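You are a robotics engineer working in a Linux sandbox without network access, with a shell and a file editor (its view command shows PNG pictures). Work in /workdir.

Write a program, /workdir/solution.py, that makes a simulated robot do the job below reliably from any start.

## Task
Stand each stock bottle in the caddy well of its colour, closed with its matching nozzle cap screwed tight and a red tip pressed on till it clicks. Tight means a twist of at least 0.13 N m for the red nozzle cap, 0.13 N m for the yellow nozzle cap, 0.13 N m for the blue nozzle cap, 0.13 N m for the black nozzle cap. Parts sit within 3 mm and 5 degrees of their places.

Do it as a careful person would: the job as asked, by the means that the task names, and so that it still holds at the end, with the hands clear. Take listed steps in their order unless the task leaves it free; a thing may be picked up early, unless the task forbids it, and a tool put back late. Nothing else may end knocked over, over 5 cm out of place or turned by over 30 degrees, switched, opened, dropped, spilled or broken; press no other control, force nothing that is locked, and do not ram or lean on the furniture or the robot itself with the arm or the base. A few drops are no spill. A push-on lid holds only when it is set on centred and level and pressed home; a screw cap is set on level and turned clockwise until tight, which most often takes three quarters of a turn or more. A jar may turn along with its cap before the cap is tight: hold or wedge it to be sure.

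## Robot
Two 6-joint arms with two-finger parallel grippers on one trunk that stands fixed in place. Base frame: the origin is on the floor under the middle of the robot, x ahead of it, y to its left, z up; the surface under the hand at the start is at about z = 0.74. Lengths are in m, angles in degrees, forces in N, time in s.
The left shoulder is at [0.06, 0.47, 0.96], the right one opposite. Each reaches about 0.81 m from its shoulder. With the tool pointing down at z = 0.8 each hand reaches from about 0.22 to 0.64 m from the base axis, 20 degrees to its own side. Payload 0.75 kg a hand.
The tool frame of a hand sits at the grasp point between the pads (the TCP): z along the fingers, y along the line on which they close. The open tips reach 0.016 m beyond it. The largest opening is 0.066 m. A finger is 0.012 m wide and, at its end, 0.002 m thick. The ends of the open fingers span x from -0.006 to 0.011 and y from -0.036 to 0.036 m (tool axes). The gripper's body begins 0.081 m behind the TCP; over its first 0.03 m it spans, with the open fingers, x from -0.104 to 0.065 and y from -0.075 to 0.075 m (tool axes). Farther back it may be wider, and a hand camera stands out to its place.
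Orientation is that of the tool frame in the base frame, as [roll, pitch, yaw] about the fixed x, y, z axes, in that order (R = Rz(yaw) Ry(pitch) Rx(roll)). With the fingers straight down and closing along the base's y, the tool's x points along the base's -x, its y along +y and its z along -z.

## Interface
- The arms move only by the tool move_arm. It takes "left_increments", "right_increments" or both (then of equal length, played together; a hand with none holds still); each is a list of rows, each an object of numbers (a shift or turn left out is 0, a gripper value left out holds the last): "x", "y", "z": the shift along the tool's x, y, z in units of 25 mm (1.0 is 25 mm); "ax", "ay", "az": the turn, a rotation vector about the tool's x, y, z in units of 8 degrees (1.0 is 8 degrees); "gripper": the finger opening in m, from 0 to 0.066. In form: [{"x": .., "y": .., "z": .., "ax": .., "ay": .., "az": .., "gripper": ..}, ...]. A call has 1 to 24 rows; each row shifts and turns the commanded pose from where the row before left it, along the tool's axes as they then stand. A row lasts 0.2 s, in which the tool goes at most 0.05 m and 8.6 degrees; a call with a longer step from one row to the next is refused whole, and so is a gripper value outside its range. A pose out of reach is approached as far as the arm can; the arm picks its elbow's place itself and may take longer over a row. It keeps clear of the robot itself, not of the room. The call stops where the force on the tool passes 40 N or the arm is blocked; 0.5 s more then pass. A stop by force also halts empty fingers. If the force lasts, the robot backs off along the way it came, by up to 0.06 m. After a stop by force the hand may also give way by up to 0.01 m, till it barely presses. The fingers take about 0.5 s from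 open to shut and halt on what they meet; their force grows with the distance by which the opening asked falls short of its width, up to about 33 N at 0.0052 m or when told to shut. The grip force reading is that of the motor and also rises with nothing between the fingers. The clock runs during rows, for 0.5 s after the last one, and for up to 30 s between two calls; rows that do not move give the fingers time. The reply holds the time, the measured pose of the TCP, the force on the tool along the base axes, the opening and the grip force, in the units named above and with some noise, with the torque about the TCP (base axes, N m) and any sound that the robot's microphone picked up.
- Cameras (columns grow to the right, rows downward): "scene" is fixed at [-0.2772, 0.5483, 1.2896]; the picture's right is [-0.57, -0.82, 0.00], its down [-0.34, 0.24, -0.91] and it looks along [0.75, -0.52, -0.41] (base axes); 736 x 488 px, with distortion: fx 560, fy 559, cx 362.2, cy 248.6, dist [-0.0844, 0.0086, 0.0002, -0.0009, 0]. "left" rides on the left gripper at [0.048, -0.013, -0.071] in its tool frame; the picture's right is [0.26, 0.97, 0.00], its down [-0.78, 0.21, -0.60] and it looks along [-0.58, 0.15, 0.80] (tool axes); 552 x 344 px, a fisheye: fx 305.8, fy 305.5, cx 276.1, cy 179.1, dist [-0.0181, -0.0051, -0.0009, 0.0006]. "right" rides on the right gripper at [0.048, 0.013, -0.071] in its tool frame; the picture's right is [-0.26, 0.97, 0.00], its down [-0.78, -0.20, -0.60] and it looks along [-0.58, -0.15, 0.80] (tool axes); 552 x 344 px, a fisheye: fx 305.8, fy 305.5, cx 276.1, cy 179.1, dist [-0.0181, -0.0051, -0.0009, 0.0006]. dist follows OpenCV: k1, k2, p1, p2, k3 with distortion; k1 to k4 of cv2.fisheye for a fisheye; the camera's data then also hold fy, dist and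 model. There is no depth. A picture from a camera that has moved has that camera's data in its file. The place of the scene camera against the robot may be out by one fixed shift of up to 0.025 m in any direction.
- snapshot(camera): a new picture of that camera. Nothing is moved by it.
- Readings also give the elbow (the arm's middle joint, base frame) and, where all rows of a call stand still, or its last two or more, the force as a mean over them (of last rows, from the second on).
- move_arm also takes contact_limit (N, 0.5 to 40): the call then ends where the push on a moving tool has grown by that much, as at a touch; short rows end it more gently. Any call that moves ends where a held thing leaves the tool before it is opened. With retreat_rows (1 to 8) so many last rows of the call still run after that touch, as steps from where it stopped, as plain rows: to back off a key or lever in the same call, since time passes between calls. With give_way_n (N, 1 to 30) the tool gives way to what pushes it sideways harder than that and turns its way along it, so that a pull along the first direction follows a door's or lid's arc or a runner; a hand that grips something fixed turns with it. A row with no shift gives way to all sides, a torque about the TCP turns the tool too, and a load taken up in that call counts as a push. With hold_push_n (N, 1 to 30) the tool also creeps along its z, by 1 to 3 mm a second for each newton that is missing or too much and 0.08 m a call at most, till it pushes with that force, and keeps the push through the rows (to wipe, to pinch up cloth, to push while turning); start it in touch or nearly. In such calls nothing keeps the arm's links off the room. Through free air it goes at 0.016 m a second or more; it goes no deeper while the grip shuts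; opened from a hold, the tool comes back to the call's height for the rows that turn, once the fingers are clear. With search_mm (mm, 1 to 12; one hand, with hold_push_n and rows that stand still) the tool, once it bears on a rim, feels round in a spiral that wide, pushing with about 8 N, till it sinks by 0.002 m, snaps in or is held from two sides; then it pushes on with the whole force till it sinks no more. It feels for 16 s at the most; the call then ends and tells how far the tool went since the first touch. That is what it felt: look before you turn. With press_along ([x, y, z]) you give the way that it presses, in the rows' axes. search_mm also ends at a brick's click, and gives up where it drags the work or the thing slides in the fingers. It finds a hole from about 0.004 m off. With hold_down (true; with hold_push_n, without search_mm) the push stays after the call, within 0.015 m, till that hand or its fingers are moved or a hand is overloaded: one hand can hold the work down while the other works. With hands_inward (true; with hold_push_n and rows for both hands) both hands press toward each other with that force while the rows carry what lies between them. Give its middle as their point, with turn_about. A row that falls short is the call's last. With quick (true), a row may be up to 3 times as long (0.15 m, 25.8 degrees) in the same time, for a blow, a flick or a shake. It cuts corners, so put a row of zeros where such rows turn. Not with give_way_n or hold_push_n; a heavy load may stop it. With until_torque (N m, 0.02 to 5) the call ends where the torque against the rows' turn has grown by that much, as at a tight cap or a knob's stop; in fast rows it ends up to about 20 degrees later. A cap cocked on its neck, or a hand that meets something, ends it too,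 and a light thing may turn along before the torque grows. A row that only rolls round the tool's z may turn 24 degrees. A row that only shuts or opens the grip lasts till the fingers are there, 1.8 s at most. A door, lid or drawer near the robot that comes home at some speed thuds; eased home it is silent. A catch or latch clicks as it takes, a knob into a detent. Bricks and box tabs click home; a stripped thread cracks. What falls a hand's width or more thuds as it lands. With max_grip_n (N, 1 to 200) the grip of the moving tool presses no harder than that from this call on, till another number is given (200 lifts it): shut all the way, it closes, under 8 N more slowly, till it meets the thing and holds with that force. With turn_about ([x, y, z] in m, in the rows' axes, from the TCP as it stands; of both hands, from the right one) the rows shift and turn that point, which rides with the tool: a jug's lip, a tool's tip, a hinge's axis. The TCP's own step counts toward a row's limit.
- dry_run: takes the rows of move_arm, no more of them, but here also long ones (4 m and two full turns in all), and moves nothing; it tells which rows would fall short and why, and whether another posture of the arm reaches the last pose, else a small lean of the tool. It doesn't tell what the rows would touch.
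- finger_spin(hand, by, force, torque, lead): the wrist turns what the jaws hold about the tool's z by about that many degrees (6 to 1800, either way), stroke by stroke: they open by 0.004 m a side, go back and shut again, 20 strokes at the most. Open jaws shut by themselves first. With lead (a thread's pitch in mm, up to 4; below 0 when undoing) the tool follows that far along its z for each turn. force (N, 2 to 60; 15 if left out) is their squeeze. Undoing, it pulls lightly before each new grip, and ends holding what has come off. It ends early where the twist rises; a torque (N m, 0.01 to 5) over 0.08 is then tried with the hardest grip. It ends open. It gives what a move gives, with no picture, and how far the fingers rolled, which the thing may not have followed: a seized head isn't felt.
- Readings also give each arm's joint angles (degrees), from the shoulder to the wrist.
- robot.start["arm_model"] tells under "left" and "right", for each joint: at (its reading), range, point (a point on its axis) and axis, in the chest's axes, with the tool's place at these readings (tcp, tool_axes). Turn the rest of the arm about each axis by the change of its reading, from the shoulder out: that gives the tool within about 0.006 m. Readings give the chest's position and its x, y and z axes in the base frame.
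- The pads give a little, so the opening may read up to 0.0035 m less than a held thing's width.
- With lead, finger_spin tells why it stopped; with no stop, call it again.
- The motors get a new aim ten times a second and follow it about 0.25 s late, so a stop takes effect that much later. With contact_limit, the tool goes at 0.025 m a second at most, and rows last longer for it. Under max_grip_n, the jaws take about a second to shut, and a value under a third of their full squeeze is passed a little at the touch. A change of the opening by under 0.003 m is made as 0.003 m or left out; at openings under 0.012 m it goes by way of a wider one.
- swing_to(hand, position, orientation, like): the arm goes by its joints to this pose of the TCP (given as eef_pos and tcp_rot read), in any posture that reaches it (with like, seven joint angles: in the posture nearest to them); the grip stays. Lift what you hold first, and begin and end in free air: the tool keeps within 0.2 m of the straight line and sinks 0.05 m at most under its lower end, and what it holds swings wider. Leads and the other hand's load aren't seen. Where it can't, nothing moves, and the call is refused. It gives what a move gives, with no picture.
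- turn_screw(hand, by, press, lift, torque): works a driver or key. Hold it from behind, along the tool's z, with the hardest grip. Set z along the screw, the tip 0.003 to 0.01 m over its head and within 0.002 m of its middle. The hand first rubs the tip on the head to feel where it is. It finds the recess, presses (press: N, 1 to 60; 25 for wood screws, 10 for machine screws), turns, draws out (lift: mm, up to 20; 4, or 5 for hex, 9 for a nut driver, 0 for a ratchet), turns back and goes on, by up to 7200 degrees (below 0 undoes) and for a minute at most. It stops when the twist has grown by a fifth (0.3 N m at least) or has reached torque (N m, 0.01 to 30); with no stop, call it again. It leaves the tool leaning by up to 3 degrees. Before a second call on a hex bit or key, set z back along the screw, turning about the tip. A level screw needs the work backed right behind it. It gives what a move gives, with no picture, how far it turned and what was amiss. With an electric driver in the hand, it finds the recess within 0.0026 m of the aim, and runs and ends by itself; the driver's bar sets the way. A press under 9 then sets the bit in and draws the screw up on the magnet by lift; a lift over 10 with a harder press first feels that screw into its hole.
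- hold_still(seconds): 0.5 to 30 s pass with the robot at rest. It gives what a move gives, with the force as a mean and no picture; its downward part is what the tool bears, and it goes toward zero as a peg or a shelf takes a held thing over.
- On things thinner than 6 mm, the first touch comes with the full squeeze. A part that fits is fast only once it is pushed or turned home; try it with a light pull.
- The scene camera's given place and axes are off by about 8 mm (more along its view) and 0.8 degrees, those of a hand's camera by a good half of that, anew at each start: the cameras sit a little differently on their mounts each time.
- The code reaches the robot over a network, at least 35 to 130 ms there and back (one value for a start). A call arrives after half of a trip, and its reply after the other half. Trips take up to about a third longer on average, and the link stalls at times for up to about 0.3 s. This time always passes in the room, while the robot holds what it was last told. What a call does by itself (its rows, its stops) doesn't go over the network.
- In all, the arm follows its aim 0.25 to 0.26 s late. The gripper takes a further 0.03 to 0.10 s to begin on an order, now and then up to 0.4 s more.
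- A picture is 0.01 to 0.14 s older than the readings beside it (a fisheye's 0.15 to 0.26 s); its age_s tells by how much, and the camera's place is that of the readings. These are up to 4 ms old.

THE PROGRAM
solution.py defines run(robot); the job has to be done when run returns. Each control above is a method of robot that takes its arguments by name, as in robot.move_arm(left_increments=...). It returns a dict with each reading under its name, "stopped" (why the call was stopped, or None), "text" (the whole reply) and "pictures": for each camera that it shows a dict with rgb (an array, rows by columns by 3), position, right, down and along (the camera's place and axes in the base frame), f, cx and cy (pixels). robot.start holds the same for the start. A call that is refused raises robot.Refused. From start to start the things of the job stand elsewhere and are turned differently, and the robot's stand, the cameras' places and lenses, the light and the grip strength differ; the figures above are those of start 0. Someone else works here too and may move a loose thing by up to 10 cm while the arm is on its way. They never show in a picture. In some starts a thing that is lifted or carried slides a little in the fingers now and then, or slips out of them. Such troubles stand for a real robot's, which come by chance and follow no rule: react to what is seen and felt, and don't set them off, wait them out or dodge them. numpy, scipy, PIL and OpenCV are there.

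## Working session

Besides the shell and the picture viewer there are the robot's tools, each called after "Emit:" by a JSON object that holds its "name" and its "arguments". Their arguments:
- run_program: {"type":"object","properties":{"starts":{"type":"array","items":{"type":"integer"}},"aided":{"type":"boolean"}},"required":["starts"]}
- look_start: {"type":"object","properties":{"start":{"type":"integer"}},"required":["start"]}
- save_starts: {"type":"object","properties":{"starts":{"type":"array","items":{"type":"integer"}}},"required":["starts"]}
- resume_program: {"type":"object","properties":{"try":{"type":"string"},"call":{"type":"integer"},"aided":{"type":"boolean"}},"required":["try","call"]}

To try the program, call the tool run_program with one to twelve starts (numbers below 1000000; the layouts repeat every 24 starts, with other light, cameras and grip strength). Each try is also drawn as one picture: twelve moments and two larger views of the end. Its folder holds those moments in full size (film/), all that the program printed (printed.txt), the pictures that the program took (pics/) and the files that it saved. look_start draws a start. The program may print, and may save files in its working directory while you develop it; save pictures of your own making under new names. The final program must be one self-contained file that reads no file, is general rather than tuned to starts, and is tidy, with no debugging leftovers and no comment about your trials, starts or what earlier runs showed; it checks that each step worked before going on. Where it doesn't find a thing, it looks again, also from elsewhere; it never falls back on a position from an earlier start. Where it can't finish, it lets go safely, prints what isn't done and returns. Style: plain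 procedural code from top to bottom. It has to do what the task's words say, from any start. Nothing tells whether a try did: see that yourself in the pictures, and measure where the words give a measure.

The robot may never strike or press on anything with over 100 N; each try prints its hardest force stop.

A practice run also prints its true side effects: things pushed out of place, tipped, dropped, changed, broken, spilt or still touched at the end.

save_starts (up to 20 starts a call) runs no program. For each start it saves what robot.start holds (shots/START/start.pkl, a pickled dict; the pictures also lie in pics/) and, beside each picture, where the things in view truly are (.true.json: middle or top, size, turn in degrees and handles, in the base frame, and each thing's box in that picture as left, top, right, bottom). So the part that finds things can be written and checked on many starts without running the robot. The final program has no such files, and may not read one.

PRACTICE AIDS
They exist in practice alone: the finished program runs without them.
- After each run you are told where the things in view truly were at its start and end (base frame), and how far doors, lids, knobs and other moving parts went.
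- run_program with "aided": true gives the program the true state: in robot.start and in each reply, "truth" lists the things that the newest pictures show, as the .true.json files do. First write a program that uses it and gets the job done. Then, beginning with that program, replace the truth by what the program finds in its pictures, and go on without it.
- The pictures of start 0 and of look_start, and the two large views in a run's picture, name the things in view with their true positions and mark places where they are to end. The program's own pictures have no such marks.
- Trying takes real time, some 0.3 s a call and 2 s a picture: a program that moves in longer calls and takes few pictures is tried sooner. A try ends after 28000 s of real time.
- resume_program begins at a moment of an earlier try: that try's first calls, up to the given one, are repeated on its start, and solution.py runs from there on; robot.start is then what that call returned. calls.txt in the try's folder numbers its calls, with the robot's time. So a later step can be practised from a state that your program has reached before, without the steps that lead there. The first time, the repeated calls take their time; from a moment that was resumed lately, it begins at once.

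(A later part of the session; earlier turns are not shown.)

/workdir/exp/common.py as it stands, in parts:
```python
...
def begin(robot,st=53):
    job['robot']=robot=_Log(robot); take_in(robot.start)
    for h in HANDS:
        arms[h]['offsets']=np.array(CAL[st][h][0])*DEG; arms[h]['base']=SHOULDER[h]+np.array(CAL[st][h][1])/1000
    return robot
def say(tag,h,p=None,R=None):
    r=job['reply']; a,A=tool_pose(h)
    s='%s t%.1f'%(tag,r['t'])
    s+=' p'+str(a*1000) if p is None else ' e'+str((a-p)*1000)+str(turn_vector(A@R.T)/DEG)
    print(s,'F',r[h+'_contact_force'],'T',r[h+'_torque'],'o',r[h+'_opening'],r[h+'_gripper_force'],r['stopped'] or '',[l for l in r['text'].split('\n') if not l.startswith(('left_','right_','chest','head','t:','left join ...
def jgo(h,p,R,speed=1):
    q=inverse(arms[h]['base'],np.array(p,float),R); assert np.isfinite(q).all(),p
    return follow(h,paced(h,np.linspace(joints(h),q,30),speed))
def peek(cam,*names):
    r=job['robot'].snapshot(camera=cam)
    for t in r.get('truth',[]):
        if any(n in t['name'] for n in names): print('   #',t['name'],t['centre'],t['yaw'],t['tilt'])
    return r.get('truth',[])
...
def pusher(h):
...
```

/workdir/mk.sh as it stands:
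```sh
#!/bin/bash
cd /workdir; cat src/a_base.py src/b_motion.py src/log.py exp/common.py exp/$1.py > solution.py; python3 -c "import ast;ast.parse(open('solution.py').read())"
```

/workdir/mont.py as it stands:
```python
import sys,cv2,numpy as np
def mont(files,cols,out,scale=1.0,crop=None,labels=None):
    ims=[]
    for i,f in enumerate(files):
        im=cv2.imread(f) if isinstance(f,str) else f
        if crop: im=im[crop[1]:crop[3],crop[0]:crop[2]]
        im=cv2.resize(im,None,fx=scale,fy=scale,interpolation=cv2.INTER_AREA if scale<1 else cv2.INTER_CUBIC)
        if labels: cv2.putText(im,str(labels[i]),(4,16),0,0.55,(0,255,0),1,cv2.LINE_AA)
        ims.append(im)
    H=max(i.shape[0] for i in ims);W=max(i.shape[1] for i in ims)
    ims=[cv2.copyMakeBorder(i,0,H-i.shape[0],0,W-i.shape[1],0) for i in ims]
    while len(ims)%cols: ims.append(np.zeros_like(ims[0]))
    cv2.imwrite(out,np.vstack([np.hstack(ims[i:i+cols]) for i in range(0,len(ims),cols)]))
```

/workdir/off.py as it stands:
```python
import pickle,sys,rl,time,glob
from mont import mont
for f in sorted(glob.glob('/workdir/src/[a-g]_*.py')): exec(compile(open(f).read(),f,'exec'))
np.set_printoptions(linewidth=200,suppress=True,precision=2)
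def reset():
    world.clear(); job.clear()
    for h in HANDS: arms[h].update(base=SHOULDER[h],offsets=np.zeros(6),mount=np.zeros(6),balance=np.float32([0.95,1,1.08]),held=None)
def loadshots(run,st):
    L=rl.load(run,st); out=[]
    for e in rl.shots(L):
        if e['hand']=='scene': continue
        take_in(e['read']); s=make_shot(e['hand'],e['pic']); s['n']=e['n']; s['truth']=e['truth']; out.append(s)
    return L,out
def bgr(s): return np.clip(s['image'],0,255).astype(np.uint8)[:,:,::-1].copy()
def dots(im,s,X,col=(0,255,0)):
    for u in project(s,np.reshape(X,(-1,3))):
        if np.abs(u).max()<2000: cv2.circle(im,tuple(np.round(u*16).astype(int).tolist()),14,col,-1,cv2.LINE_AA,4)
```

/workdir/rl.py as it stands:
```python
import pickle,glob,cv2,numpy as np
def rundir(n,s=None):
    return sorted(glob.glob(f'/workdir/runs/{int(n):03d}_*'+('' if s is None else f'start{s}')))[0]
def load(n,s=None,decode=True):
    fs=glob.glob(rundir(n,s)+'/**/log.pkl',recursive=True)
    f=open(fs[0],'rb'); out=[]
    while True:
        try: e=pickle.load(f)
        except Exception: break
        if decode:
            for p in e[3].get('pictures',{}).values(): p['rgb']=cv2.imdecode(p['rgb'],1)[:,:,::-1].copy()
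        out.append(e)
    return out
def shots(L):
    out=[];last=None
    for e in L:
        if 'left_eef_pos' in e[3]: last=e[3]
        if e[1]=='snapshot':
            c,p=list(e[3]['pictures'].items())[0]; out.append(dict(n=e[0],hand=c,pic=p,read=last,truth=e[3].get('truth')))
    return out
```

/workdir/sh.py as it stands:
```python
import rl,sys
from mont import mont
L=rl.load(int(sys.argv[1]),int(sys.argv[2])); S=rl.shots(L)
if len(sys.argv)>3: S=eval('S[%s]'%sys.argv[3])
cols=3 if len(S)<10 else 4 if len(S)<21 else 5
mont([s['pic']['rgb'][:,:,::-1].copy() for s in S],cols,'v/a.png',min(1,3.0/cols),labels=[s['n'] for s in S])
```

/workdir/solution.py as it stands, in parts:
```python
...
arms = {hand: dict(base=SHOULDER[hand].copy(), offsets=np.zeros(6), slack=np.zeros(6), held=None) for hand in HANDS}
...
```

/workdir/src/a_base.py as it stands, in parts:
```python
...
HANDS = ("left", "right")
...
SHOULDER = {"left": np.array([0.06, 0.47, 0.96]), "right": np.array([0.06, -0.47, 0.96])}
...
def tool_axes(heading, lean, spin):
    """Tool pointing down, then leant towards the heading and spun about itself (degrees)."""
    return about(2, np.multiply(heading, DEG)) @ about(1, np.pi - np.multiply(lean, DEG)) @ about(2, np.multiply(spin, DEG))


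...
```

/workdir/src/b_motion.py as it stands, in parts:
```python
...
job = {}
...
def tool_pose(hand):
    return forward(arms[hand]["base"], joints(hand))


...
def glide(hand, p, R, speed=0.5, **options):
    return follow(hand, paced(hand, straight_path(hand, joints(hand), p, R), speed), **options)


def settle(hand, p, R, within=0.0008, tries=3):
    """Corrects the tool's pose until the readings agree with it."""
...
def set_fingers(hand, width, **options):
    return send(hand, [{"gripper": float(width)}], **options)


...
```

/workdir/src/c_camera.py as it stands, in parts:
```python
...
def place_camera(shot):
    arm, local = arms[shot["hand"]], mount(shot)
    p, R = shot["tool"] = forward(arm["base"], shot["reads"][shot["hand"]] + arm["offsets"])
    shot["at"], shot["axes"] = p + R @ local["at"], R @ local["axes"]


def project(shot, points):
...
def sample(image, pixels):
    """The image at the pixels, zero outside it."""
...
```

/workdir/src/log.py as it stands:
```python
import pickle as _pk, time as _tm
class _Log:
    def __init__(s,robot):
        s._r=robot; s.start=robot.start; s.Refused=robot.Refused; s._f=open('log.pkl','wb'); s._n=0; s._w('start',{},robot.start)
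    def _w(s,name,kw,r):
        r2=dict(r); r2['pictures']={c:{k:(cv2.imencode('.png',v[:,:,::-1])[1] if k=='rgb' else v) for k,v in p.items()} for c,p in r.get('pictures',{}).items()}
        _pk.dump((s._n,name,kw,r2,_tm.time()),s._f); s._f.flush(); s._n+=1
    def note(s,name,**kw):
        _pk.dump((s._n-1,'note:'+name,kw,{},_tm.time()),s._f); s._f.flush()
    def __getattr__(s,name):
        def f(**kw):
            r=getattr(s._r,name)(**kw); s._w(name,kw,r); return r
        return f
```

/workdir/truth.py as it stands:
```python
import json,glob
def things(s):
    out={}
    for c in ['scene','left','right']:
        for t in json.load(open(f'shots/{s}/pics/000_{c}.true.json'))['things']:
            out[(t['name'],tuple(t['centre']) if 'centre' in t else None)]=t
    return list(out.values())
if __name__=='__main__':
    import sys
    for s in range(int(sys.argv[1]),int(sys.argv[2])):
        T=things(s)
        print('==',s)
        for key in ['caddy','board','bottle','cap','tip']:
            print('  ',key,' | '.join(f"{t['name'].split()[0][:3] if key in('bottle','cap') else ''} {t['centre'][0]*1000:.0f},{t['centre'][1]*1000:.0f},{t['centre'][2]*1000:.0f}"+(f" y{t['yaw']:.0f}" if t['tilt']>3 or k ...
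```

View /workdir/start0/pics/000_scene.png

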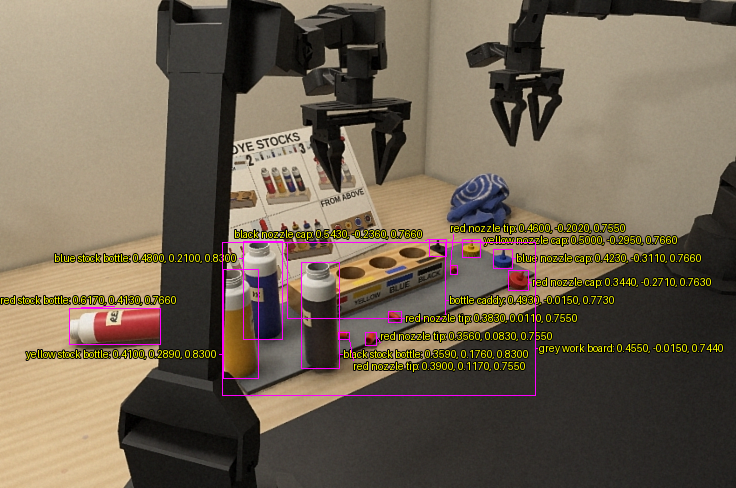

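```bash
cd /workdir && python3 truth.py 0 24; python3 sh.py 7 53
```

```text
== 0
   caddy  493,-15,773 y-90
   board  455,-15,744 y-90
   bottle red 617,413,766 y-27 t90 | yel 410,289,830 | blu 480,210,830 | bla 359,176,830
   cap red 344,-271,763 y-27 t21 | yel 500,-295,766 | blu 423,-311,766 | bla 543,-236,766
   tip  356,83,755 y-148 t90 |  383,11,755 y106 t93 |  390,117,755 y-36 t93 |  460,-202,755 y52 t93
== 1
   caddy  413,-133,773 y2
   board  405,-65,744 y-90
   bottle red 449,-1,830 | yel 334,250,830 | blu 483,144,830 | bla 308,162,830
   cap red 521,-342,762 y-96 t17 | yel 422,-319,766 | blu 286,-296,761 y97 t15 | bla 499,-277,766
   tip  308,-31,755 y-77 t93 |  284,104,746 y-158 t93 |  337,24,755 y-32 t93 |  328,-219,755 y34 t93
== 2
   caddy  493,-15,773 y-90
   board  455,-15,744 y-90
   bottle red 512,295,830 | yel 407,408,765 y2 t90 | blu 505,189,830 | bla 361,150,830
   cap red 319,-314,757 | yel 565,-266,763 y-26 t23 | blu 378,-218,766 | bla 443,-233,766
   tip  415,108,755 y-46 t93 |  422,69,755 y12 t93 |  428,-22,755 y-36 t91 |  374,-149,755 y1 t93
== 3
   caddy  493,-15,773 y-90
   board  455,-15,744 y-90
   bottle red 535,303,830 | yel 455,286,830 | blu 543,214,830 | bla 399,168,830
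   cap red 402,-266,766 | yel 317,-248,757 | blu 573,-238,762 y59 t16 | bla 483,-271,766
   tip  347,2,751 y-178 t134 |  360,48,755 y101 t92 |  396,-16,755 y70 t93 |  421,-155,755 y47 t93
== 4
   caddy  493,-15,773 y-90
   board  455,-15,744 y-90
   bottle red 665,348,766 y-87 t90 | yel 418,268,830 | blu 525,186,830 | bla 406,169,830
   cap red 451,-235,766 | yel 509,-273,766 | blu 319,-263,757 | bla 549,-218,766
   tip  389,-14,755 y-13 t93 |  418,17,755 y-53 t93 |  384,110,755 y33 t93 |  382,-152,755 y-1 t91
== 5
   caddy  493,-15,773 y-90
   board  455,-15,744 y-90
   bottle red 549,265,830 | yel 415,301,830 | blu 505,189,830 | bla 371,228,830
   cap red 396,-303,766 | yel 460,-303,766 | blu 314,-257,757 | bla 541,-232,766
   tip  416,111,755 y74 t93 |  369,4,755 y-30 t93 |  366,101,755 y-65 t93 |  334,-120,746 y175 t93
== 6
   caddy  512,-98,772 y88 t10
   board  405,-15,744 y-90
   bottle red 454,300,830 | yel 365,299,830 | blu 455,189,830 | bla 334,206,830
   cap red 310,-284,766 | yel 450,-295,766 | blu 389,-225,766 | bla 523,-294,762 y-155 t16
   tip  347,-11,755 y-17 t91 |  397,-12,755 y-77 t91 |  387,81,755 y16 t93 |  339,-155,755 y80 t93
== 7
   caddy  543,-15,773 y-90
   board  505,-15,744 y-90
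   bottle red 567,299,830 | yel 468,424,765 y2 t90 | blu 555,189,830 | bla 406,179,830
   cap red 430,-287,766 | yel 500,-294,766 | blu 356,-268,757 | bla 550,-220,766
   tip  463,141,755 y100 t93 |  412,29,755 y99 t93 |  410,128,755 y84 t93 |  446,-74,755 y54 t93
== 8
   caddy  484,-66,773 y94
   board  405,-65,744 y-90
   bottle red 455,222,830 | yel 410,368,766 y-1 t90 | blu 455,139,830 | bla 314,154,830
   cap red 410,-364,766 | yel 331,-272,766 | blu 291,-331,762 y113 t18 | bla 520,-312,762 y-68 t18
   tip  341,65,755 y-29 t93 |  315,-14,755 y-33 t93 |  368,-16,755 y61 t93 |  381,113,755 y-9 t93
== 9
   caddy  530,-30,773 y-107
   board  455,-15,744 y-90
   bottle red 552,292,830 | yel 471,280,830 | blu 438,197,830 | bla 365,184,830
   cap red 568,-261,762 y150 t19 | yel 485,-247,766 | blu 345,-303,763 y-36 t24 | bla 420,-235,766
   tip  373,94,755 y-57 t93 |  403,-48,755 y62 t93 |  406,52,755 y-24 t93 |  586,172,746 y71 t93
== 10
   caddy  543,-15,773 y-90
   board  505,-15,744 y-90
   bottle red 580,302,830 | yel 412,293,830 | blu 555,189,830 | bla 423,169,830
   cap red 368,-306,757 | yel 353,-219,757 | blu 455,-289,766 | bla 579,-249,766
   tip  384,-24,746 y134 t93 |  468,3,755 y-70 t93 |  415,6,755 y43 t93 |  622,115,746 y30 t93
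== 11
   caddy  543,-15,773 y-90
   board  505,-15,744 y-90
   bottle red 510,301,830 | yel 412,262,830 | blu 570,192,830 | bla 455,189,830
   cap red 541,-300,766 | yel 586,-234,766 | blu 462,-307,766 | bla 392,-280,762 y-20 t19
   tip  450,124,755 y106 t93 |  476,75,755 y82 t93 |  428,-37,755 y-33 t93 |  505,-190,755 y-6 t91
== 12
   caddy  543,-115,773 y-90
   board  505,-115,744 y-90
   bottle red 595,309,765 y0 t90 | yel 472,193,830 | blu 662,80,808 y76 t50 | bla 449,107,830
   cap red 531,-333,766 | yel 392,-367,762 y-41 t20 | blu 460,-320,766 | bla 529,-389,766
   tip  448,-132,755 y10 t93 |  379,-147,746 y138 t93 |  415,-90,755 y98 t93 |  441,-264,755 y29 t93
== 13
   caddy  493,-115,773 y-90
   board  455,-115,744 y-90
   bottle red 505,172,830 | yel 371,313,765 y0 t90 | blu 532,98,830 | bla 445,92,830
   cap red 542,-322,766 | yel 470,-411,766 | blu 301,-350,757 | bla 385,-342,766
   tip  332,-2,746 y164 t91 |  343,-151,746 y-112 t93 |  393,-131,755 y-43 t93 |  361,-266,755 y20 t93
== 14
   caddy  493,-15,773 y-90
   board  455,-15,744 y-90
   bottle red 469,273,830 | yel 334,419,766 y3 t90 | blu 505,189,830 | bla 365,200,830
   cap red 394,-237,766 | yel 470,-299,766 | blu 313,-235,757 | bla 571,-245,762 y163 t17
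   tip  408,114,755 y66 t93 |  392,-51,755 y30 t93 |  367,14,755 y33 t93 |  528,-187,755 y110 t93
== 15
   caddy  493,-70,773 y-90
   board  455,-70,744 y-90
   bottle red 507,217,830 | yel 423,230,830 | blu 506,134,830 | bla 406,135,830
   cap red 339,-361,762 y-59 t18 | yel 501,-363,766 | blu 430,-323,766 | bla 551,-274,766
   tip  367,-84,755 y30 t93 |  416,-60,755 y75 t93 |  309,-47,746 y124 t93 |  420,-204,755 y52 t93
== 16
   caddy  493,-15,773 y-90
   board  455,-15,744 y-90
   bottle red 505,272,830 | yel 394,288,830 | blu 505,189,830 | bla 405,189,830
   cap red 312,-313,757 | yel 550,-294,766 | blu 416,-272,766 | bla 484,-222,766
   tip  344,70,746 y174 t93 |  387,85,755 y-147 t93 |  387,117,755 y-57 t93 |  345,169,746 y-178 t93
== 17
   caddy  493,-65,773 y-90
   board  455,-65,744 y-90
   bottle red 510,364,765 y-179 t90 | yel 370,228,830 | blu 672,135,765 y89 t90 | bla 405,139,830
   cap red 544,-345,766 | yel 454,-284,766 | blu 514,-285,766 | bla 300,-289,757
   tip  343,-25,746 y-140 t93 |  343,89,746 y156 t93 |  340,-86,746 y-155 t93 |  377,-124,755 y27 t93
== 18
   caddy  496,-14,773 y-92
   board  458,-12,744 y-92
   bottle red 518,273,830 | yel 395,292,830 | blu 515,190,830 | bla 415,194,830
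   cap red 382,-304,766 | yel 516,-287,766 | blu 455,-254,766 | bla 533,-218,766
   tip  376,-31,755 y-52 t93 |  371,137,755 y-149 t93 |  406,-26,755 y119 t93 |  359,-144,755 y-114 t93
== 19
   caddy  543,-115,773 y-90
   board  505,-115,744 y-90
   bottle red 712,235,766 y-89 t90 | yel 437,186,830 | blu 492,95,830 | bla 526,318,765 y0 t90
   cap red 476,-411,766 | yel 358,-375,757 | blu 539,-405,766 | bla 622,-355,762 y-131 t16
   tip  393,-148,746 y160 t93 |  427,-146,755 y9 t93 |  432,-28,755 y-20 t93 |  428,49,755 y124 t93
== 20
   caddy  443,-65,773 y-90
   board  405,-65,744 y-90
   bottle red 455,360,766 y0 t90 | yel 402,361,766 y179 t90 | blu 450,178,830 | bla 308,167,830
   cap red 289,-293,762 y-71 t17 | yel 442,-304,766 | blu 376,-360,766 | bla 521,-353,762 y-142 t17
   tip  344,86,755 y82 t93 |  372,-18,755 y64 t93 |  298,-18,751 y147 t56 |  311,-236,755 y-2 t93
== 21
   caddy  445,-66,773 y-93
   board  408,-64,744 y-93
   bottle red 444,254,830 | yel 372,225,830 | blu 506,130,830 | bla 339,144,830
   cap red 321,-333,766 | yel 421,-364,766 | blu 370,-267,766 | bla 473,-275,766
   tip  382,32,755 y-113 t93 |  324,-54,755 y57 t93 |  341,32,755 y-174 t93 |  265,-125,746 y-69 t93
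== 22
   caddy  564,-117,773 y81 t7
   board  461,-110,744 y-89
   bottle red 530,165,830 | yel 391,323,765 y1 t90 | blu 508,94,830 | bla 415,125,830
   cap red 434,-378,766 | yel 304,-404,757 | blu 554,-402,766 | bla 555,-332,766
   tip  435,-132,755 y-39 t93 |  440,14,755 y-36 t93 |  414,-24,755 y72 t93 |  395,-249,755 y50 t93
== 23
   caddy  493,-65,773 y-90
   board  455,-65,744 y-90
   bottle red 482,213,830 | yel 393,368,766 y-180 t90 | blu 505,139,830 | bla 362,109,830
   cap red 380,-362,766 | yel 518,-360,766 | blu 415,-295,766 | bla 512,-289,766
   tip  411,5,755 y103 t93 |  406,-57,755 y85 t93 |  360,-88,755 y-3 t93 |  369,-259,755 y85 t93
```

View /workdir/v/a.png

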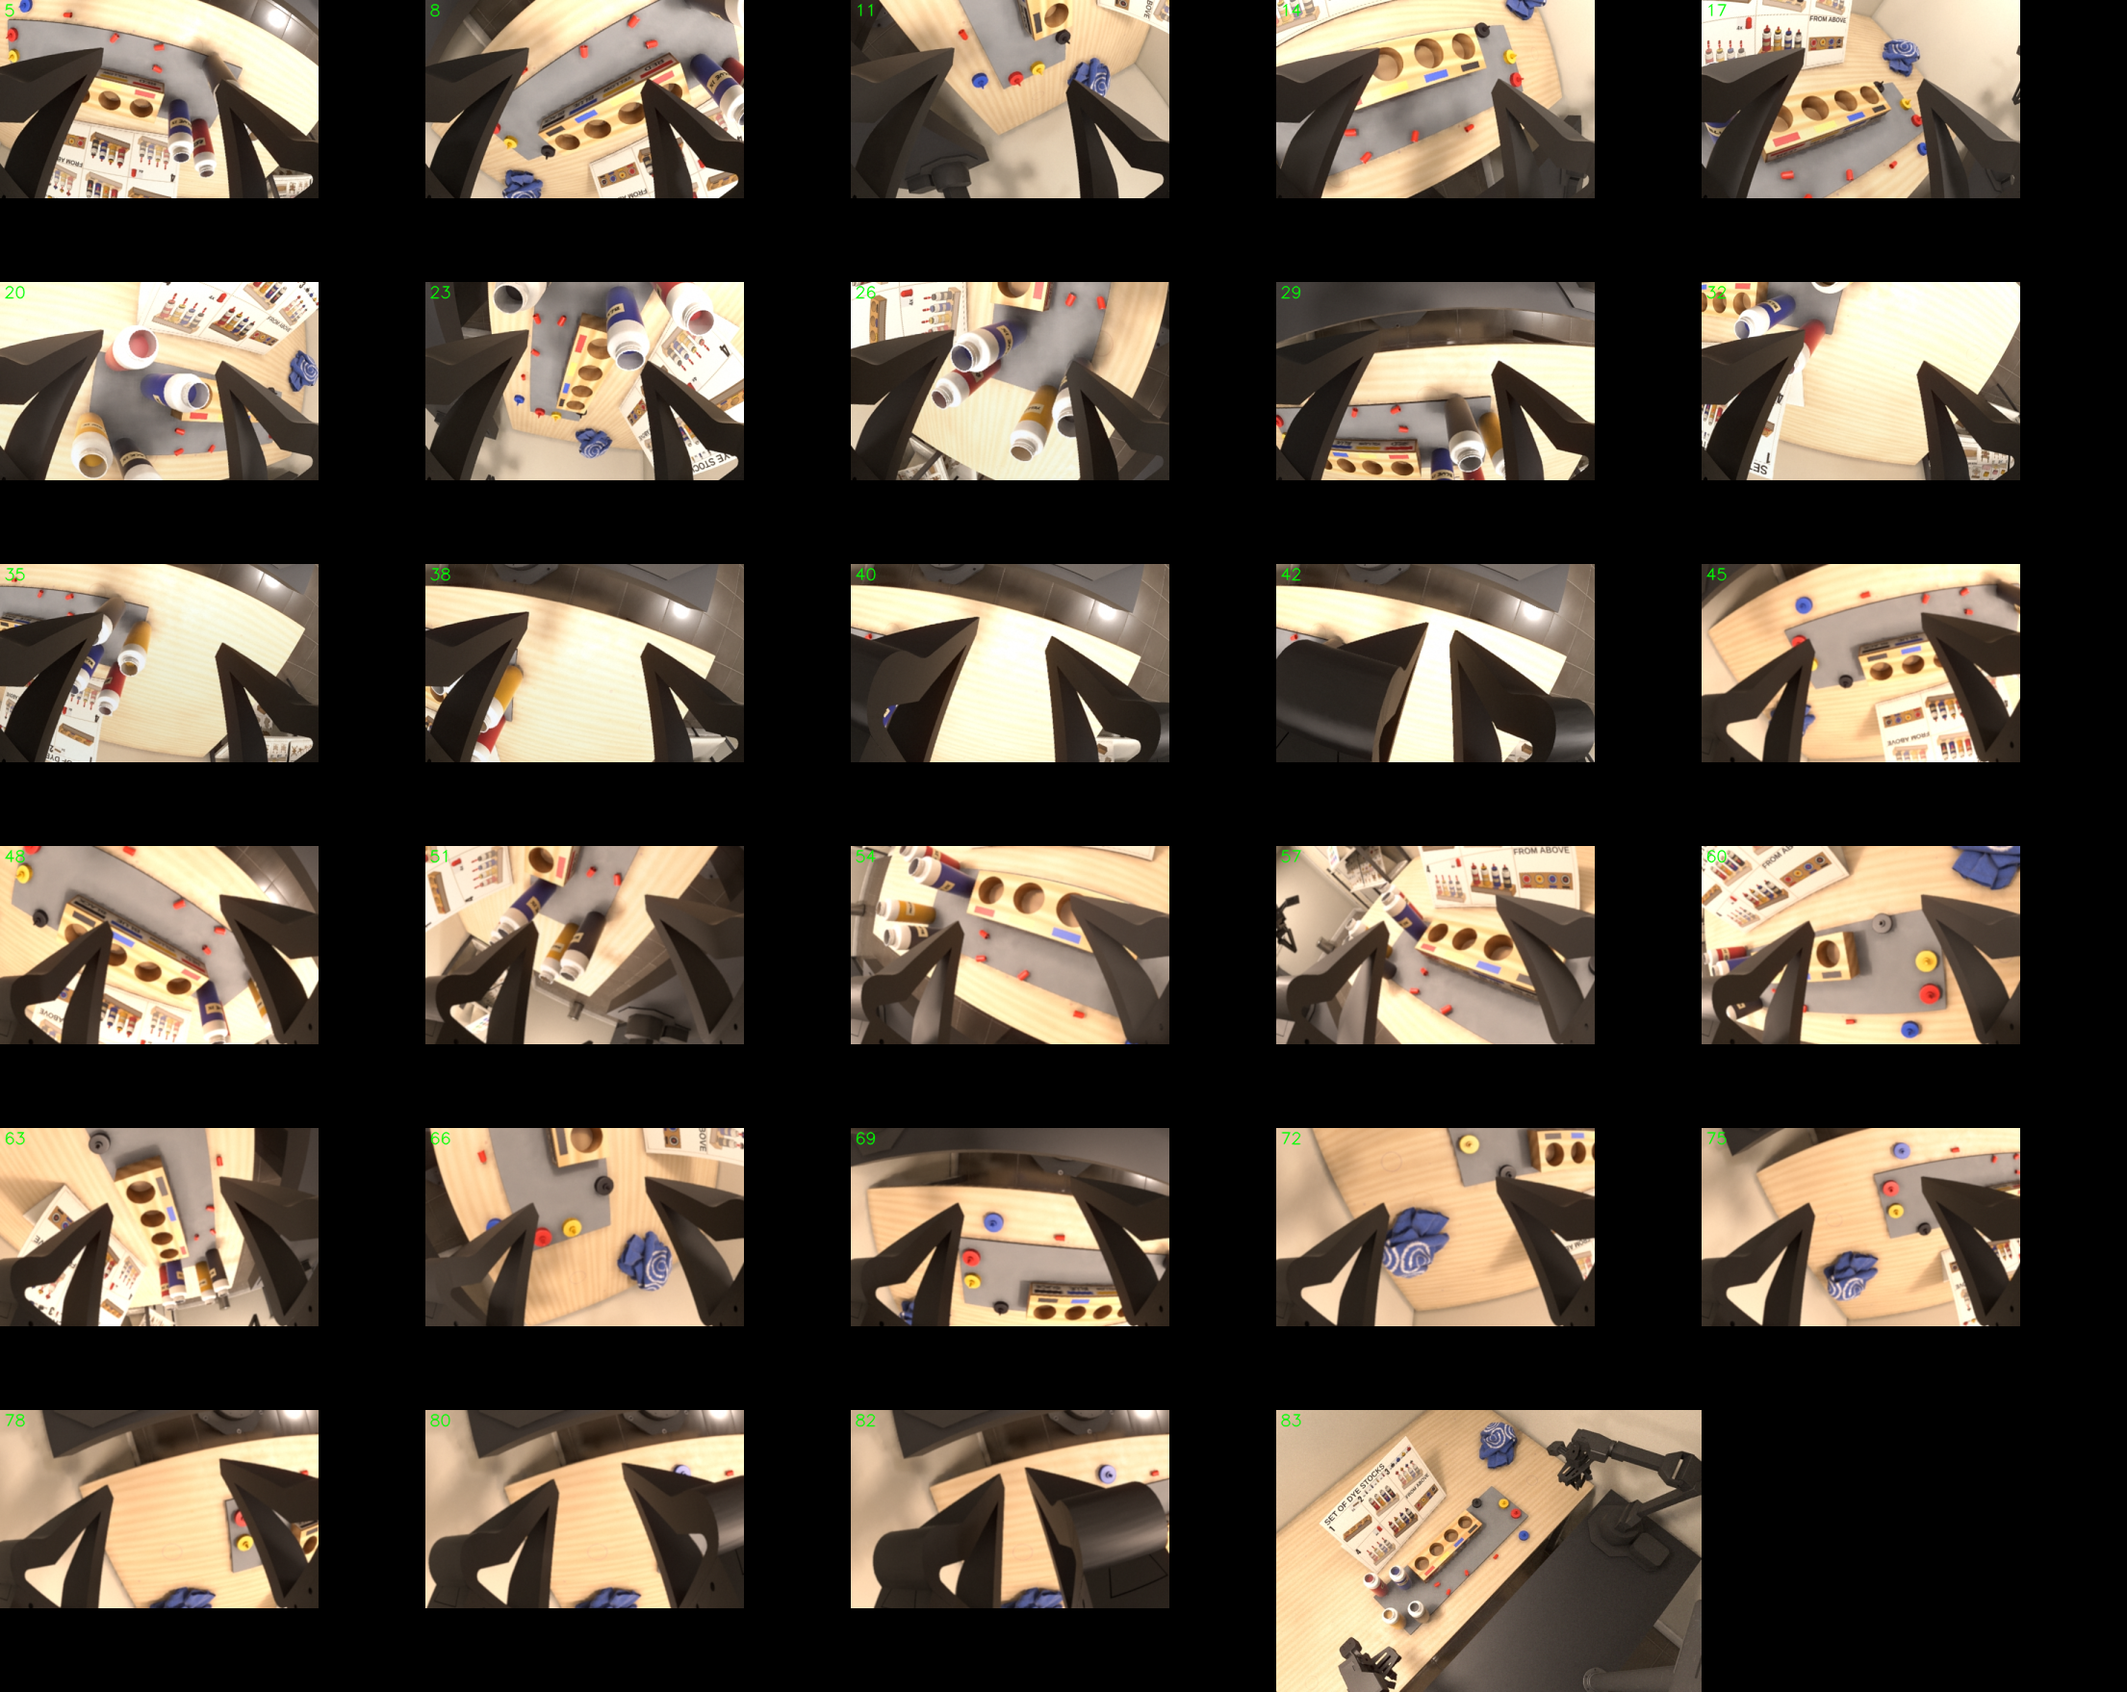

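```bash
cd /workdir && tail -5 runs/012_start53/calls.txt; python3 - <<'E'
import rl,json
L=rl.load(12,53,False)
T=[e for e in L if e[1]=='snapshot'][-1][3]['truth']
for t in T: print(t)
print(json.load(open('shots/5/pics/000_scene.true.json')).keys())
print(L[-2][3]['text'])
E
cat dev.py | head -50
```

```text
116 143.9 s move_arm
117 149.3 s move_arm
118 152.3 s move_arm
119 153.3 s move_arm
120 153.4 s snapshot
{'name': 'bottle caddy', 'centre': [0.493, -0.015, 0.773], 'size': [0.304, 0.088, 0.048], 'yaw': -90.0, 'tilt': 0, 'foot_top_z': [0.749, 0.797]}
{'name': 'red stock bottle', 'centre': [0.549, 0.265, 0.83], 'size': [0.051, 0.051, 0.162], 'yaw': -10.0, 'tilt': 0, 'foot_top_z': [0.749, 0.91]}
{'name': 'yellow stock bottle', 'centre': [0.415, 0.301, 0.83], 'size': [0.051, 0.051, 0.162], 'yaw': 61.0, 'tilt': 0, 'foot_top_z': [0.749, 0.91]}
{'name': 'blue stock bottle', 'centre': [0.505, 0.189, 0.83], 'size': [0.051, 0.051, 0.162], 'yaw': -86.0, 'tilt': 0, 'foot_top_z': [0.749, 0.91]}
{'name': 'black stock bottle', 'centre': [0.305, -0.025, 0.822], 'size': [0.051, 0.051, 0.162], 'yaw': 32.0, 'tilt': 1, 'foot_top_z': [0.74, 0.903]}
{'name': 'red nozzle cap', 'centre': [0.396, -0.303, 0.766], 'size': [0.039, 0.038, 0.034], 'yaw': 18.0, 'tilt': 0, 'foot_top_z': [0.749, 0.783]}
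{'name': 'red nozzle tip', 'centre': [0.418, 0.111, 0.755], 'size': [0.014, 0.014, 0.02], 'yaw': -6.0, 'tilt': 93, 'foot_top_z': [0.746, 0.764]}
{'name': 'yellow nozzle cap', 'centre': [0.46, -0.303, 0.766], 'size': [0.039, 0.038, 0.034], 'yaw': 119.0, 'tilt': 0, 'foot_top_z': [0.749, 0.783]}
{'name': 'red nozzle tip', 'centre': [0.37, 0.006, 0.755], 'size': [0.014, 0.014, 0.02], 'yaw': 50.0, 'tilt': 93, 'foot_top_z': [0.746, 0.764]}
{'name': 'blue nozzle cap', 'centre': [0.314, -0.257, 0.757], 'size': [0.039, 0.038, 0.034], 'yaw': 159.0, 'tilt': 0, 'foot_top_z': [0.74, 0.774]}
{'name': 'red nozzle tip', 'centre': [0.368, 0.102, 0.755], 'size': [0.014, 0.014, 0.02], 'yaw': 16.0, 'tilt': 93, 'foot_top_z': [0.746, 0.764]}
{'name': 'black nozzle cap', 'centre': [0.304, -0.024, 0.909], 'size': [0.039, 0.038, 0.034], 'yaw': 17.0, 'tilt': 1, 'foot_top_z': [0.892, 0.926]}
{'name': 'red nozzle tip', 'centre': [0.334, -0.12, 0.746], 'size': [0.014, 0.014, 0.02], 'yaw': 175.0, 'tilt': 93, 'foot_top_z': [0.737, 0.755]}
{'name': 'grey work board', 'centre': [0.455, -0.015, 0.744], 'size': [0.64, 0.2, 0.009], 'yaw': -90.0, 'tilt': 0, 'foot_top_z': [0.74, 0.749]}
{'name': 'stock leaflet', 'centre': [0.732, 0.041, 0.873], 'size': [0.42, 0.193, 0.265], 'yaw': -84.0, 'tilt': 0, 'foot_top_z': [0.74, 1.005]}
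dict_keys(['time_s', 'things'])
t: 153.3
left_eef_pos: [0.304, -0.0338, 0.8038]
left_tcp_rot: [177.9, 77.1, 101.2]
left_contact_force: [0.4, 0.2, 0.3]
left_mean force: [0.36, 0.0, -0.04]
left_torque: [0.06, 0.04, -0.02]
left_opening: 0.0465
left_gripper_force: 24.4
left_joint angles: [57.7, 46.0, 0.0, 111.5, -22.5, -55.9, 8.1]
left_elbow: [0.197, 0.2532, 1.126]
right_eef_pos: [0.3665, -0.1493, 0.8459]
right_tcp_rot: [179.3, -0.1, 87.3]
right_contact_force: [0.7, -0.1, 2.1]
right_mean force: [1.23, 0.35, 1.46]
right_torque: [-0.04, 0.08, 0.04]
right_opening: 0.0297
right_gripper_force: 0.2
right_joint angles: [46.5, 26.2, 0.0, 95.4, -0.6, 57.8, 139.5]
right_elbow: [0.1879, -0.3349, 1.2029]
right joints allow a turn about the tool's z of: [30.0, -310.0]
chest position: [-0.0002, -0.0001, 0.96]
chest axes: [[1.0, 0.0, 0.0], [0.0, 1.0, 0.0], [0.0, 0.0, 1.0]]
import pickle,sys,rl
from mont import mont
exec(open('/workdir/src/a_base.py').read())
np.set_printoptions(linewidth=200,suppress=True,precision=2)
def project(s,X):
    Y=(X-s['at'])@s['axes']; L=s['lens']; k=L['dist']
    r=np.hypot(Y[...,0],Y[...,1])+1e-12; t=np.arctan2(r,Y[...,2]); t2=t*t
    m=t*(1+t2*(k[0]+t2*(k[1]+t2*(k[2]+t2*k[3]))))/r
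    return np.stack([L['cx']+L['f']*m*Y[...,0],L['cy']+L['fy']*m*Y[...,1]],-1)
def calshots(run,st):
    W,S0,_=pickle.load(open(f'/tmp/cal{st}.pkl','rb')); out={}
    for e in rl.shots(rl.load(run,st)):
        h=e['hand']
        if h=='scene': continue
        s0=[s for s in S0 if s['hand']==h][0]; th=W[h]; q=read_joints(e['read'],h)+th[:6]; p,R=forward(SHOULDER[h]+th[12:15],q)
        out[e['n']]=dict(hand=h,lens=e['pic'],rgb=e['pic']['rgb'],at=p+R@(s0['mc']+th[6:9]),axes=R@turn(th[9:12])@s0['mR'],truth=e['truth'],tool=(p,R),width=e['read'][h+'_opening'])
    return out
def meridian(s,c,ax,z0,z1,r,res,grid=0.005,gam=0.7):
    side=unit(np.cross(ax,s['at']-c)); zs=np.arange(z1,z0,-res); rs=np.arange(-r,r,res)
    X=c+zs[:,None,None]*ax+rs[None,:,None]*side
    im=cv2.remap(s['rgb'],project(s,X).astype(np.float32),None,cv2.INTER_CUBIC)[:,:,::-1]; im=(255*(im/255.)**gam).astype(np.uint8).copy()
    for z in np.arange(np.ceil(z0/grid),z1/grid)*grid:
        i=int(round((z1-z)/res)); im[i:i+1,::5]=(0,200,0); cv2.putText(im,'%d'%round(z*1000),(0,i),0,.4,(0,120,0))
    for x in np.arange(np.ceil(-r/grid),r/grid)*grid: i=int(round((x+r)/res)); im[::5,i:i+1]=(0,200,0) if abs(x)>1e-6 else (255,0,0)
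    return im
```

```bash
cd /workdir && python3 - <<'E'
from off import *
L,S=loadshots(12,53)
W=pickle.load(open('/tmp/cal53.pkl','rb'))[0]
for h in HANDS: arms[h].update(offsets=W[h][:6],base=SHOULDER[h]+W[h][12:15],mount=W[h][6:12].copy())
s=S[-1]; place_camera(s); print(s['hand'])
xs=np.arange(.03,-.03,-.00015); X=np.array([.334,-.12,.746])+np.stack(np.broadcast_arrays(xs[:,None],xs[None],0),-1)
o=sample(s['image'],project(s,X)).astype(np.uint8)[:,:,::-1].copy(); o[200,::3]=0;o[::3,200]=0
b=bgr(s); cv2.imwrite('v/a.png',np.hstack([cv2.copyMakeBorder(b,0,400-344,0,0,0),o[:400]]))
E
```

```text
right
```

View /workdir/v/a.png

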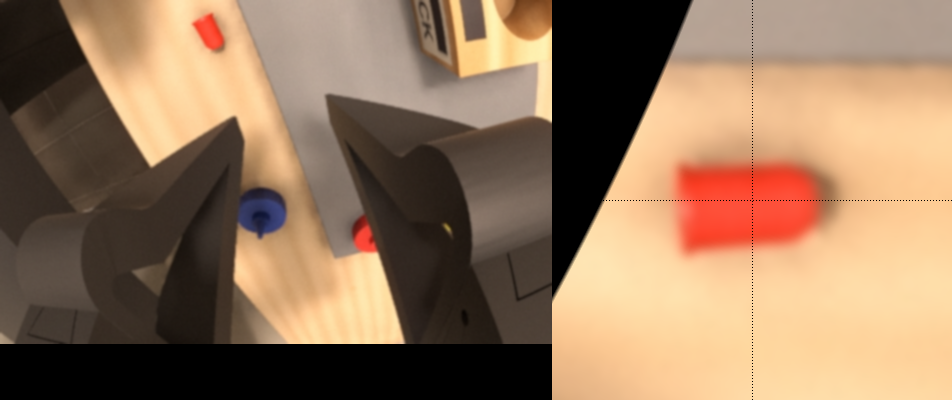

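```bash
cd /workdir && cat > exp/e8.py <<'E'
def run(robot):
    robot=begin(robot); h='right'
    c=np.array([0.3335,-0.1197,0.7463]); R=tool_axes(93,35,180); g=np.array([0.0034,0.0003,0.013]); p=c-R@g
    set_fingers(h,0.026)
    glide(h,p-R[:,2]*.03,R,0.7); settle(h,p-R[:,2]*.03,R); say('pre',h,p,R)
    glide(h,p,R,0.25); settle(h,p,R); say('at',h,p,R); peek(h); set_fingers(h,0); say('shut',h,p,R); peek(h)
    glide(h,p+[0,0,.04],R,0.4); say('up',h); 
    glide(h,np.array([0.33,-0.17,0.96]),R,1)
    R=tool_axes(60,55,0); jgo(h,[0.27,-0.09,0.97],R)
    top=np.array([0.304,-0.024,0.926]); p=top+[0,0,0.018]-R@g
    glide(h,p,R,0.5); settle(h,p,R); say('over',h,p,R); T=peek(h,'black n')
    for k in range(2):
        T=peek('left'); tip=[np.array(t['centre']) for t in T if 'tip' in t['name'] and t['centre'][2]>0.85]
        if not tip: T=peek('scene'); tip=[np.array(t['centre']) for t in T if 'tip' in t['name'] and t['centre'][2]>0.85]
        print([t for t in T if 'tip' in t['name'] and t['centre'][2]>0.85])
        break
    p=tool_pose(h)[0]+(top+[0,0,.018]-tip[0]); settle(h,p,R); say('over',h,p,R)
    print('CALL',robot._n)
    to,pushed=pusher(h)
    to([pushed(p-[0,0,z],R,0) for z in (.004,.008,.012,.015,.015)]); say('in',h,p,R)
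    def tp():
        for t in peek(h):
            if 'tip' in t['name'] and t['centre'][2]>0.85: print('  #',t['centre'],t['tilt'])
    tp()
    for z,F in ((.019,0),(.021,2),(.022,6),(.022,10),(.022,15),(.022,20),(.022,25)):
        to([pushed(p-[0,0,z],R,F)]*3); r=job['reply']; print(z,F,(tool_pose(h)[0]-p)*1000,r[h+'_contact_force'],r['stopped'],[k for k in r if 'sound' in k],[l for l in r['text'].split('\n') if 'sound' in l or 'click' in l]); tp()
    print('CALL',robot._n)
    to([pushed(p-[0,0,.022],R,0)]*3); set_fingers(h,0.03); tp()
E
./mk.sh e8
```

```text
(no output)
```

Emit:
{"name": "resume_program", "arguments": {"try": "012_start53", "call": 119, "aided": true}}

```text
start 53: the program crashed; ended at 197 s after 40 calls; force stops 0; side effects: sb black is still touched; sb black tip is still touched; picture: runs/013_start53/film.png
truly, at the start (base frame, m): bottle caddy middle [0.493, -0.015, 0.773], turned -90.0 degrees; red stock bottle middle [0.549, 0.265, 0.83], turned -10.0 degrees; yellow stock bottle middle [0.415, 0.301, 0.83], turned 61.0 degrees; blue stock bottle middle [0.505, 0.189, 0.83], turned -86.0 degrees; black stock bottle middle [0.371, 0.228, 0.83], turned 90.0 degrees; red nozzle cap middle [0.396, -0.303, 0.766], turned 18.0 degrees; red nozzle tip middle [0.416, 0.111, 0.755], turned 74.0 degrees; yellow nozzle cap middle [0.46, -0.303, 0.766], turned 119.0 degrees; red nozzle tip middle [0.369, 0.004, 0.755], turned -30.0 degrees; blue nozzle cap middle [0.314, -0.257, 0.757], turned 159.0 degrees; red nozzle tip middle [0.366, 0.101, 0.755], turned -65.0 degrees; black nozzle cap middle [0.541, -0.232, 0.766], turned -41.0 degrees; red nozzle tip middle [0.334, -0.12, 0.746], turned 175.0 degrees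; grey work board middle [0.455, -0.015, 0.744], turned -90.0 degrees; stock leaflet middle [0.732, 0.041, 0.873], turned -84.0 degrees
truly, at the end (base frame, m): bottle caddy middle [0.493, -0.015, 0.773], turned -90.0 degrees; red stock bottle middle [0.549, 0.265, 0.83], turned -10.0 degrees; yellow stock bottle middle [0.415, 0.301, 0.83], turned 61.0 degrees; blue stock bottle middle [0.505, 0.189, 0.83], turned -86.0 degrees; black stock bottle middle [0.303, -0.026, 0.821], turned 31.0 degrees; red nozzle cap middle [0.396, -0.303, 0.766], turned 18.0 degrees; red nozzle tip middle [0.418, 0.111, 0.755], turned -6.0 degrees; yellow nozzle cap middle [0.46, -0.303, 0.766], turned 119.0 degrees; red nozzle tip middle [0.37, 0.006, 0.755], turned 50.0 degrees; blue nozzle cap middle [0.314, -0.257, 0.757], turned 159.0 degrees; red nozzle tip middle [0.368, 0.102, 0.755], turned 16.0 degrees; black nozzle cap middle [0.302, -0.026, 0.909], turned 17.0 degrees; red nozzle tip middle [0.301, -0.026, 0.922], turned 11.0 degrees; grey work board middle [0.455, -0.015, 0.744], turned -90.0 degrees; stock leaflet middle [0.732, 0.041, 0.873], turned -84.0 degrees
16, 0.02] o 0.0252 0.0  
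shut t167.1 e[ 3.04 -0.04  1.37][ 0.27 -0.42 -0.31] F [-1.8, -3.7, 10.1] T [0.0, -0.01, -0.02] o 0.0105 25.8  
up t168.9 p[ 330.95 -129.43  791.92] F [3.5, 1.3, -3.5] T [-0.03, -0.07, -0.02] o 0.0105 25.0  
over t180.5 e[ 0.37 -0.24 -0.53][-0.09 -0.04 -0.01] F [-2.1, -4.5, 0.5] T [0.01, 0.02, -0.06] o 0.0105 25.3  
   # black nozzle cap [0.304, -0.022, 0.91] 17.0 2
[{'name': 'red nozzle tip', 'centre': [0.303, -0.03, 0.933], 'size': [0.014, 0.014, 0.02], 'yaw': 10.0, 'tilt': 6, 'foot_top_z': [0.922, 0.944]}]
over t185.9 e[-0.17  0.37  1.3 ][0.17 0.16 0.05] F [-1.2, -2.6, 0.5] T [0.07, 0.04, -0.01] o 0.0102 24.7  
CALL 24
in t187.5 e[ 2.2   2.57 -4.43][ 0.29 -0.69 -0.01] F [0.7, -1.0, 1.4] T [-0.05, 0.09, 0.07] o 0.0102 25.3  
  # [0.306, -0.021, 0.94] 6
0.019 0 [ 2.47  3.75 -7.17] [0.8, 0.4, 2.3] None [] []
  # [0.306, -0.02, 0.937] 7
0.021 2 [  0.38   2.   -17.4 ] [0.2, 1.7, 1.7] None [] []
  # [0.304, -0.022, 0.927] 7
0.022 6 [ -0.2    1.16 -21.1 ] [0.8, 1.0, 5.6] None [] []
  # [0.303, -0.023, 0.923] 6
0.022 10 [ -0.48   0.22 -22.55] [2.5, 2.1, 10.6] None [] []
  # [0.303, -0.024, 0.922] 6
0.022 15 [ -0.67  -0.82 -22.91] [3.4, 1.2, 14.0] None [] []
  # [0.302, -0.024, 0.922] 5
0.022 20 [ -1.    -2.31 -23.3 ] [3.5, 1.5, 19.9] None [] []
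  # [0.301, -0.025, 0.922] 6
0.022 25 [ -1.53  -2.91 -23.1 ] [4.5, 2.3, 25.6] None [] []
  # [0.301, -0.026, 0.922] 6
CALL 40
Traceback (most recent call last):
  File "solution.py", line 369, in run
    to([pushed(p-[0,0,.022],R,0)]*3); set_fingers(h,0.03); tp()
    ~~^^^^^^^^^^^^^^^^^^^^^^^^^^^^^^
  File "solution.py", line 336, in to
    return send(h,[row_between(a,b) for a,b in zip(P,P[1:])],**o)
  File "solution.py", line 213, in send
    reply = take_in(job["robot"].move_arm(**{hand + "_increments": rows[first:first + 24]}, **options))
                    ~~~~~~~~~~~~~~~~~~~~~^^^^^^^^^^^^^^^^^^^^^^^^^^^^^^^^^^^^^^^^^^^^^^^^^^^^^^^^^^^^^
  File "solution.py", line 308, in f
    r=getattr(s._r,name)(**kw); s._w(name,kw,r); return r
Refused: row 1 steps farther than a row can; nothing moved
```

```bash
cd /workdir && head -c 1500 runs/013_start53/printed.txt; python3 - <<'E'
import rl
L=rl.load(13,53,False)
keys=set()
for e in L:
    keys|=set(e[3].keys())
    for l in e[3].get('text','').split('\n'):
        if not l.startswith(('left_','right_','chest','t:','right joints','left joints')): print(e[0],l[:200])
print(keys)
E
python3 sh.py 13 53
```

```text
pre t161.0 e[  0.74 -16.91  24.58][ 0.1   0.17 -0.28] F [0.0, 0.3, -2.3] T [0.01, 0.01, 0.01] o 0.0255 0.1  
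at t166.0 e[0.53 0.58 0.88][ 0.24 -0.02  0.18] F [-2.0, -2.7, 10.7] T [0.12, -0.16, 0.02] o 0.0252 0.0  
shut t167.1 e[ 3.04 -0.04  1.37][ 0.27 -0.42 -0.31] F [-1.8, -3.7, 10.1] T [0.0, -0.01, -0.02] o 0.0105 25.8  
up t168.9 p[ 330.95 -129.43  791.92] F [3.5, 1.3, -3.5] T [-0.03, -0.07, -0.02] o 0.0105 25.0  
over t180.5 e[ 0.37 -0.24 -0.53][-0.09 -0.04 -0.01] F [-2.1, -4.5, 0.5] T [0.01, 0.02, -0.06] o 0.0105 25.3  
   # black nozzle cap [0.304, -0.022, 0.91] 17.0 2
[{'name': 'red nozzle tip', 'centre': [0.303, -0.03, 0.933], 'size': [0.014, 0.014, 0.02], 'yaw': 10.0, 'tilt': 6, 'foot_top_z': [0.922, 0.944]}]
over t185.9 e[-0.17  0.37  1.3 ][0.17 0.16 0.05] F [-1.2, -2.6, 0.5] T [0.07, 0.04, -0.01] o 0.0102 24.7  
CALL 24
in t187.5 e[ 2.2   2.57 -4.43][ 0.29 -0.69 -0.01] F [0.7, -1.0, 1.4] T [-0.05, 0.09, 0.07] o 0.0102 25.3  
  # [0.306, -0.021, 0.94] 6
0.019 0 [ 2.47  3.75 -7.17] [0.8, 0.4, 2.3] None [] []
  # [0.306, -0.02, 0.937] 7
0.021 2 [  0.38   2.   -17.4 ] [0.2, 1.7, 1.7] None [] []
  # [0.304, -0.022, 0.927] 7
0.022 6 [ -0.2    1.16 -21.1 ] [0.8, 1.0, 5.6] None [] []
  # [0.303, -0.023, 0.923] 6
0.022 10 [ -0.48   0.22 -22.55] [2.5, 2.1, 10.6] None [] []
  # [0.303, -0.024, 0.922] 6
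0.022 15 [ -0.67  -0.82 -22.91] [3.4, 1.2, 14.0] None [] []
  # [0.302, -0.024, 0.922] 5
0.022 20 [ -1.    -2.31 -23.3 ] [3.5, 1.5, 19.9] None [] []
  # [0.301, -0.025, 0.922] 10 taken
12 taken
19 taken
20 taken
25 taken
27 taken
29 taken
31 taken
32 heard: snap
33 taken
35 taken
37 taken
39 taken
{'right_joint angles', 't', 'right_torque', 'left_opening', 'right_mean force', 'taken', 'right_eef_pos', 'left_contact_force', 'left_gripper_force', 'left_joint angles', 'left_torque', 'right_gripper_force', 'truth', 'right_elbow', 'chest position', 'left_eef_pos', 'right_opening', "right joints allow a turn about the tool's z of", 'right_tcp_rot', 'text', 'left_mean force', 'stopped', 'left_elbow', 'pictures', 'left_tcp_rot', 'heard', 'arm_model', 'chest axes', 'right_contact_force'}
```

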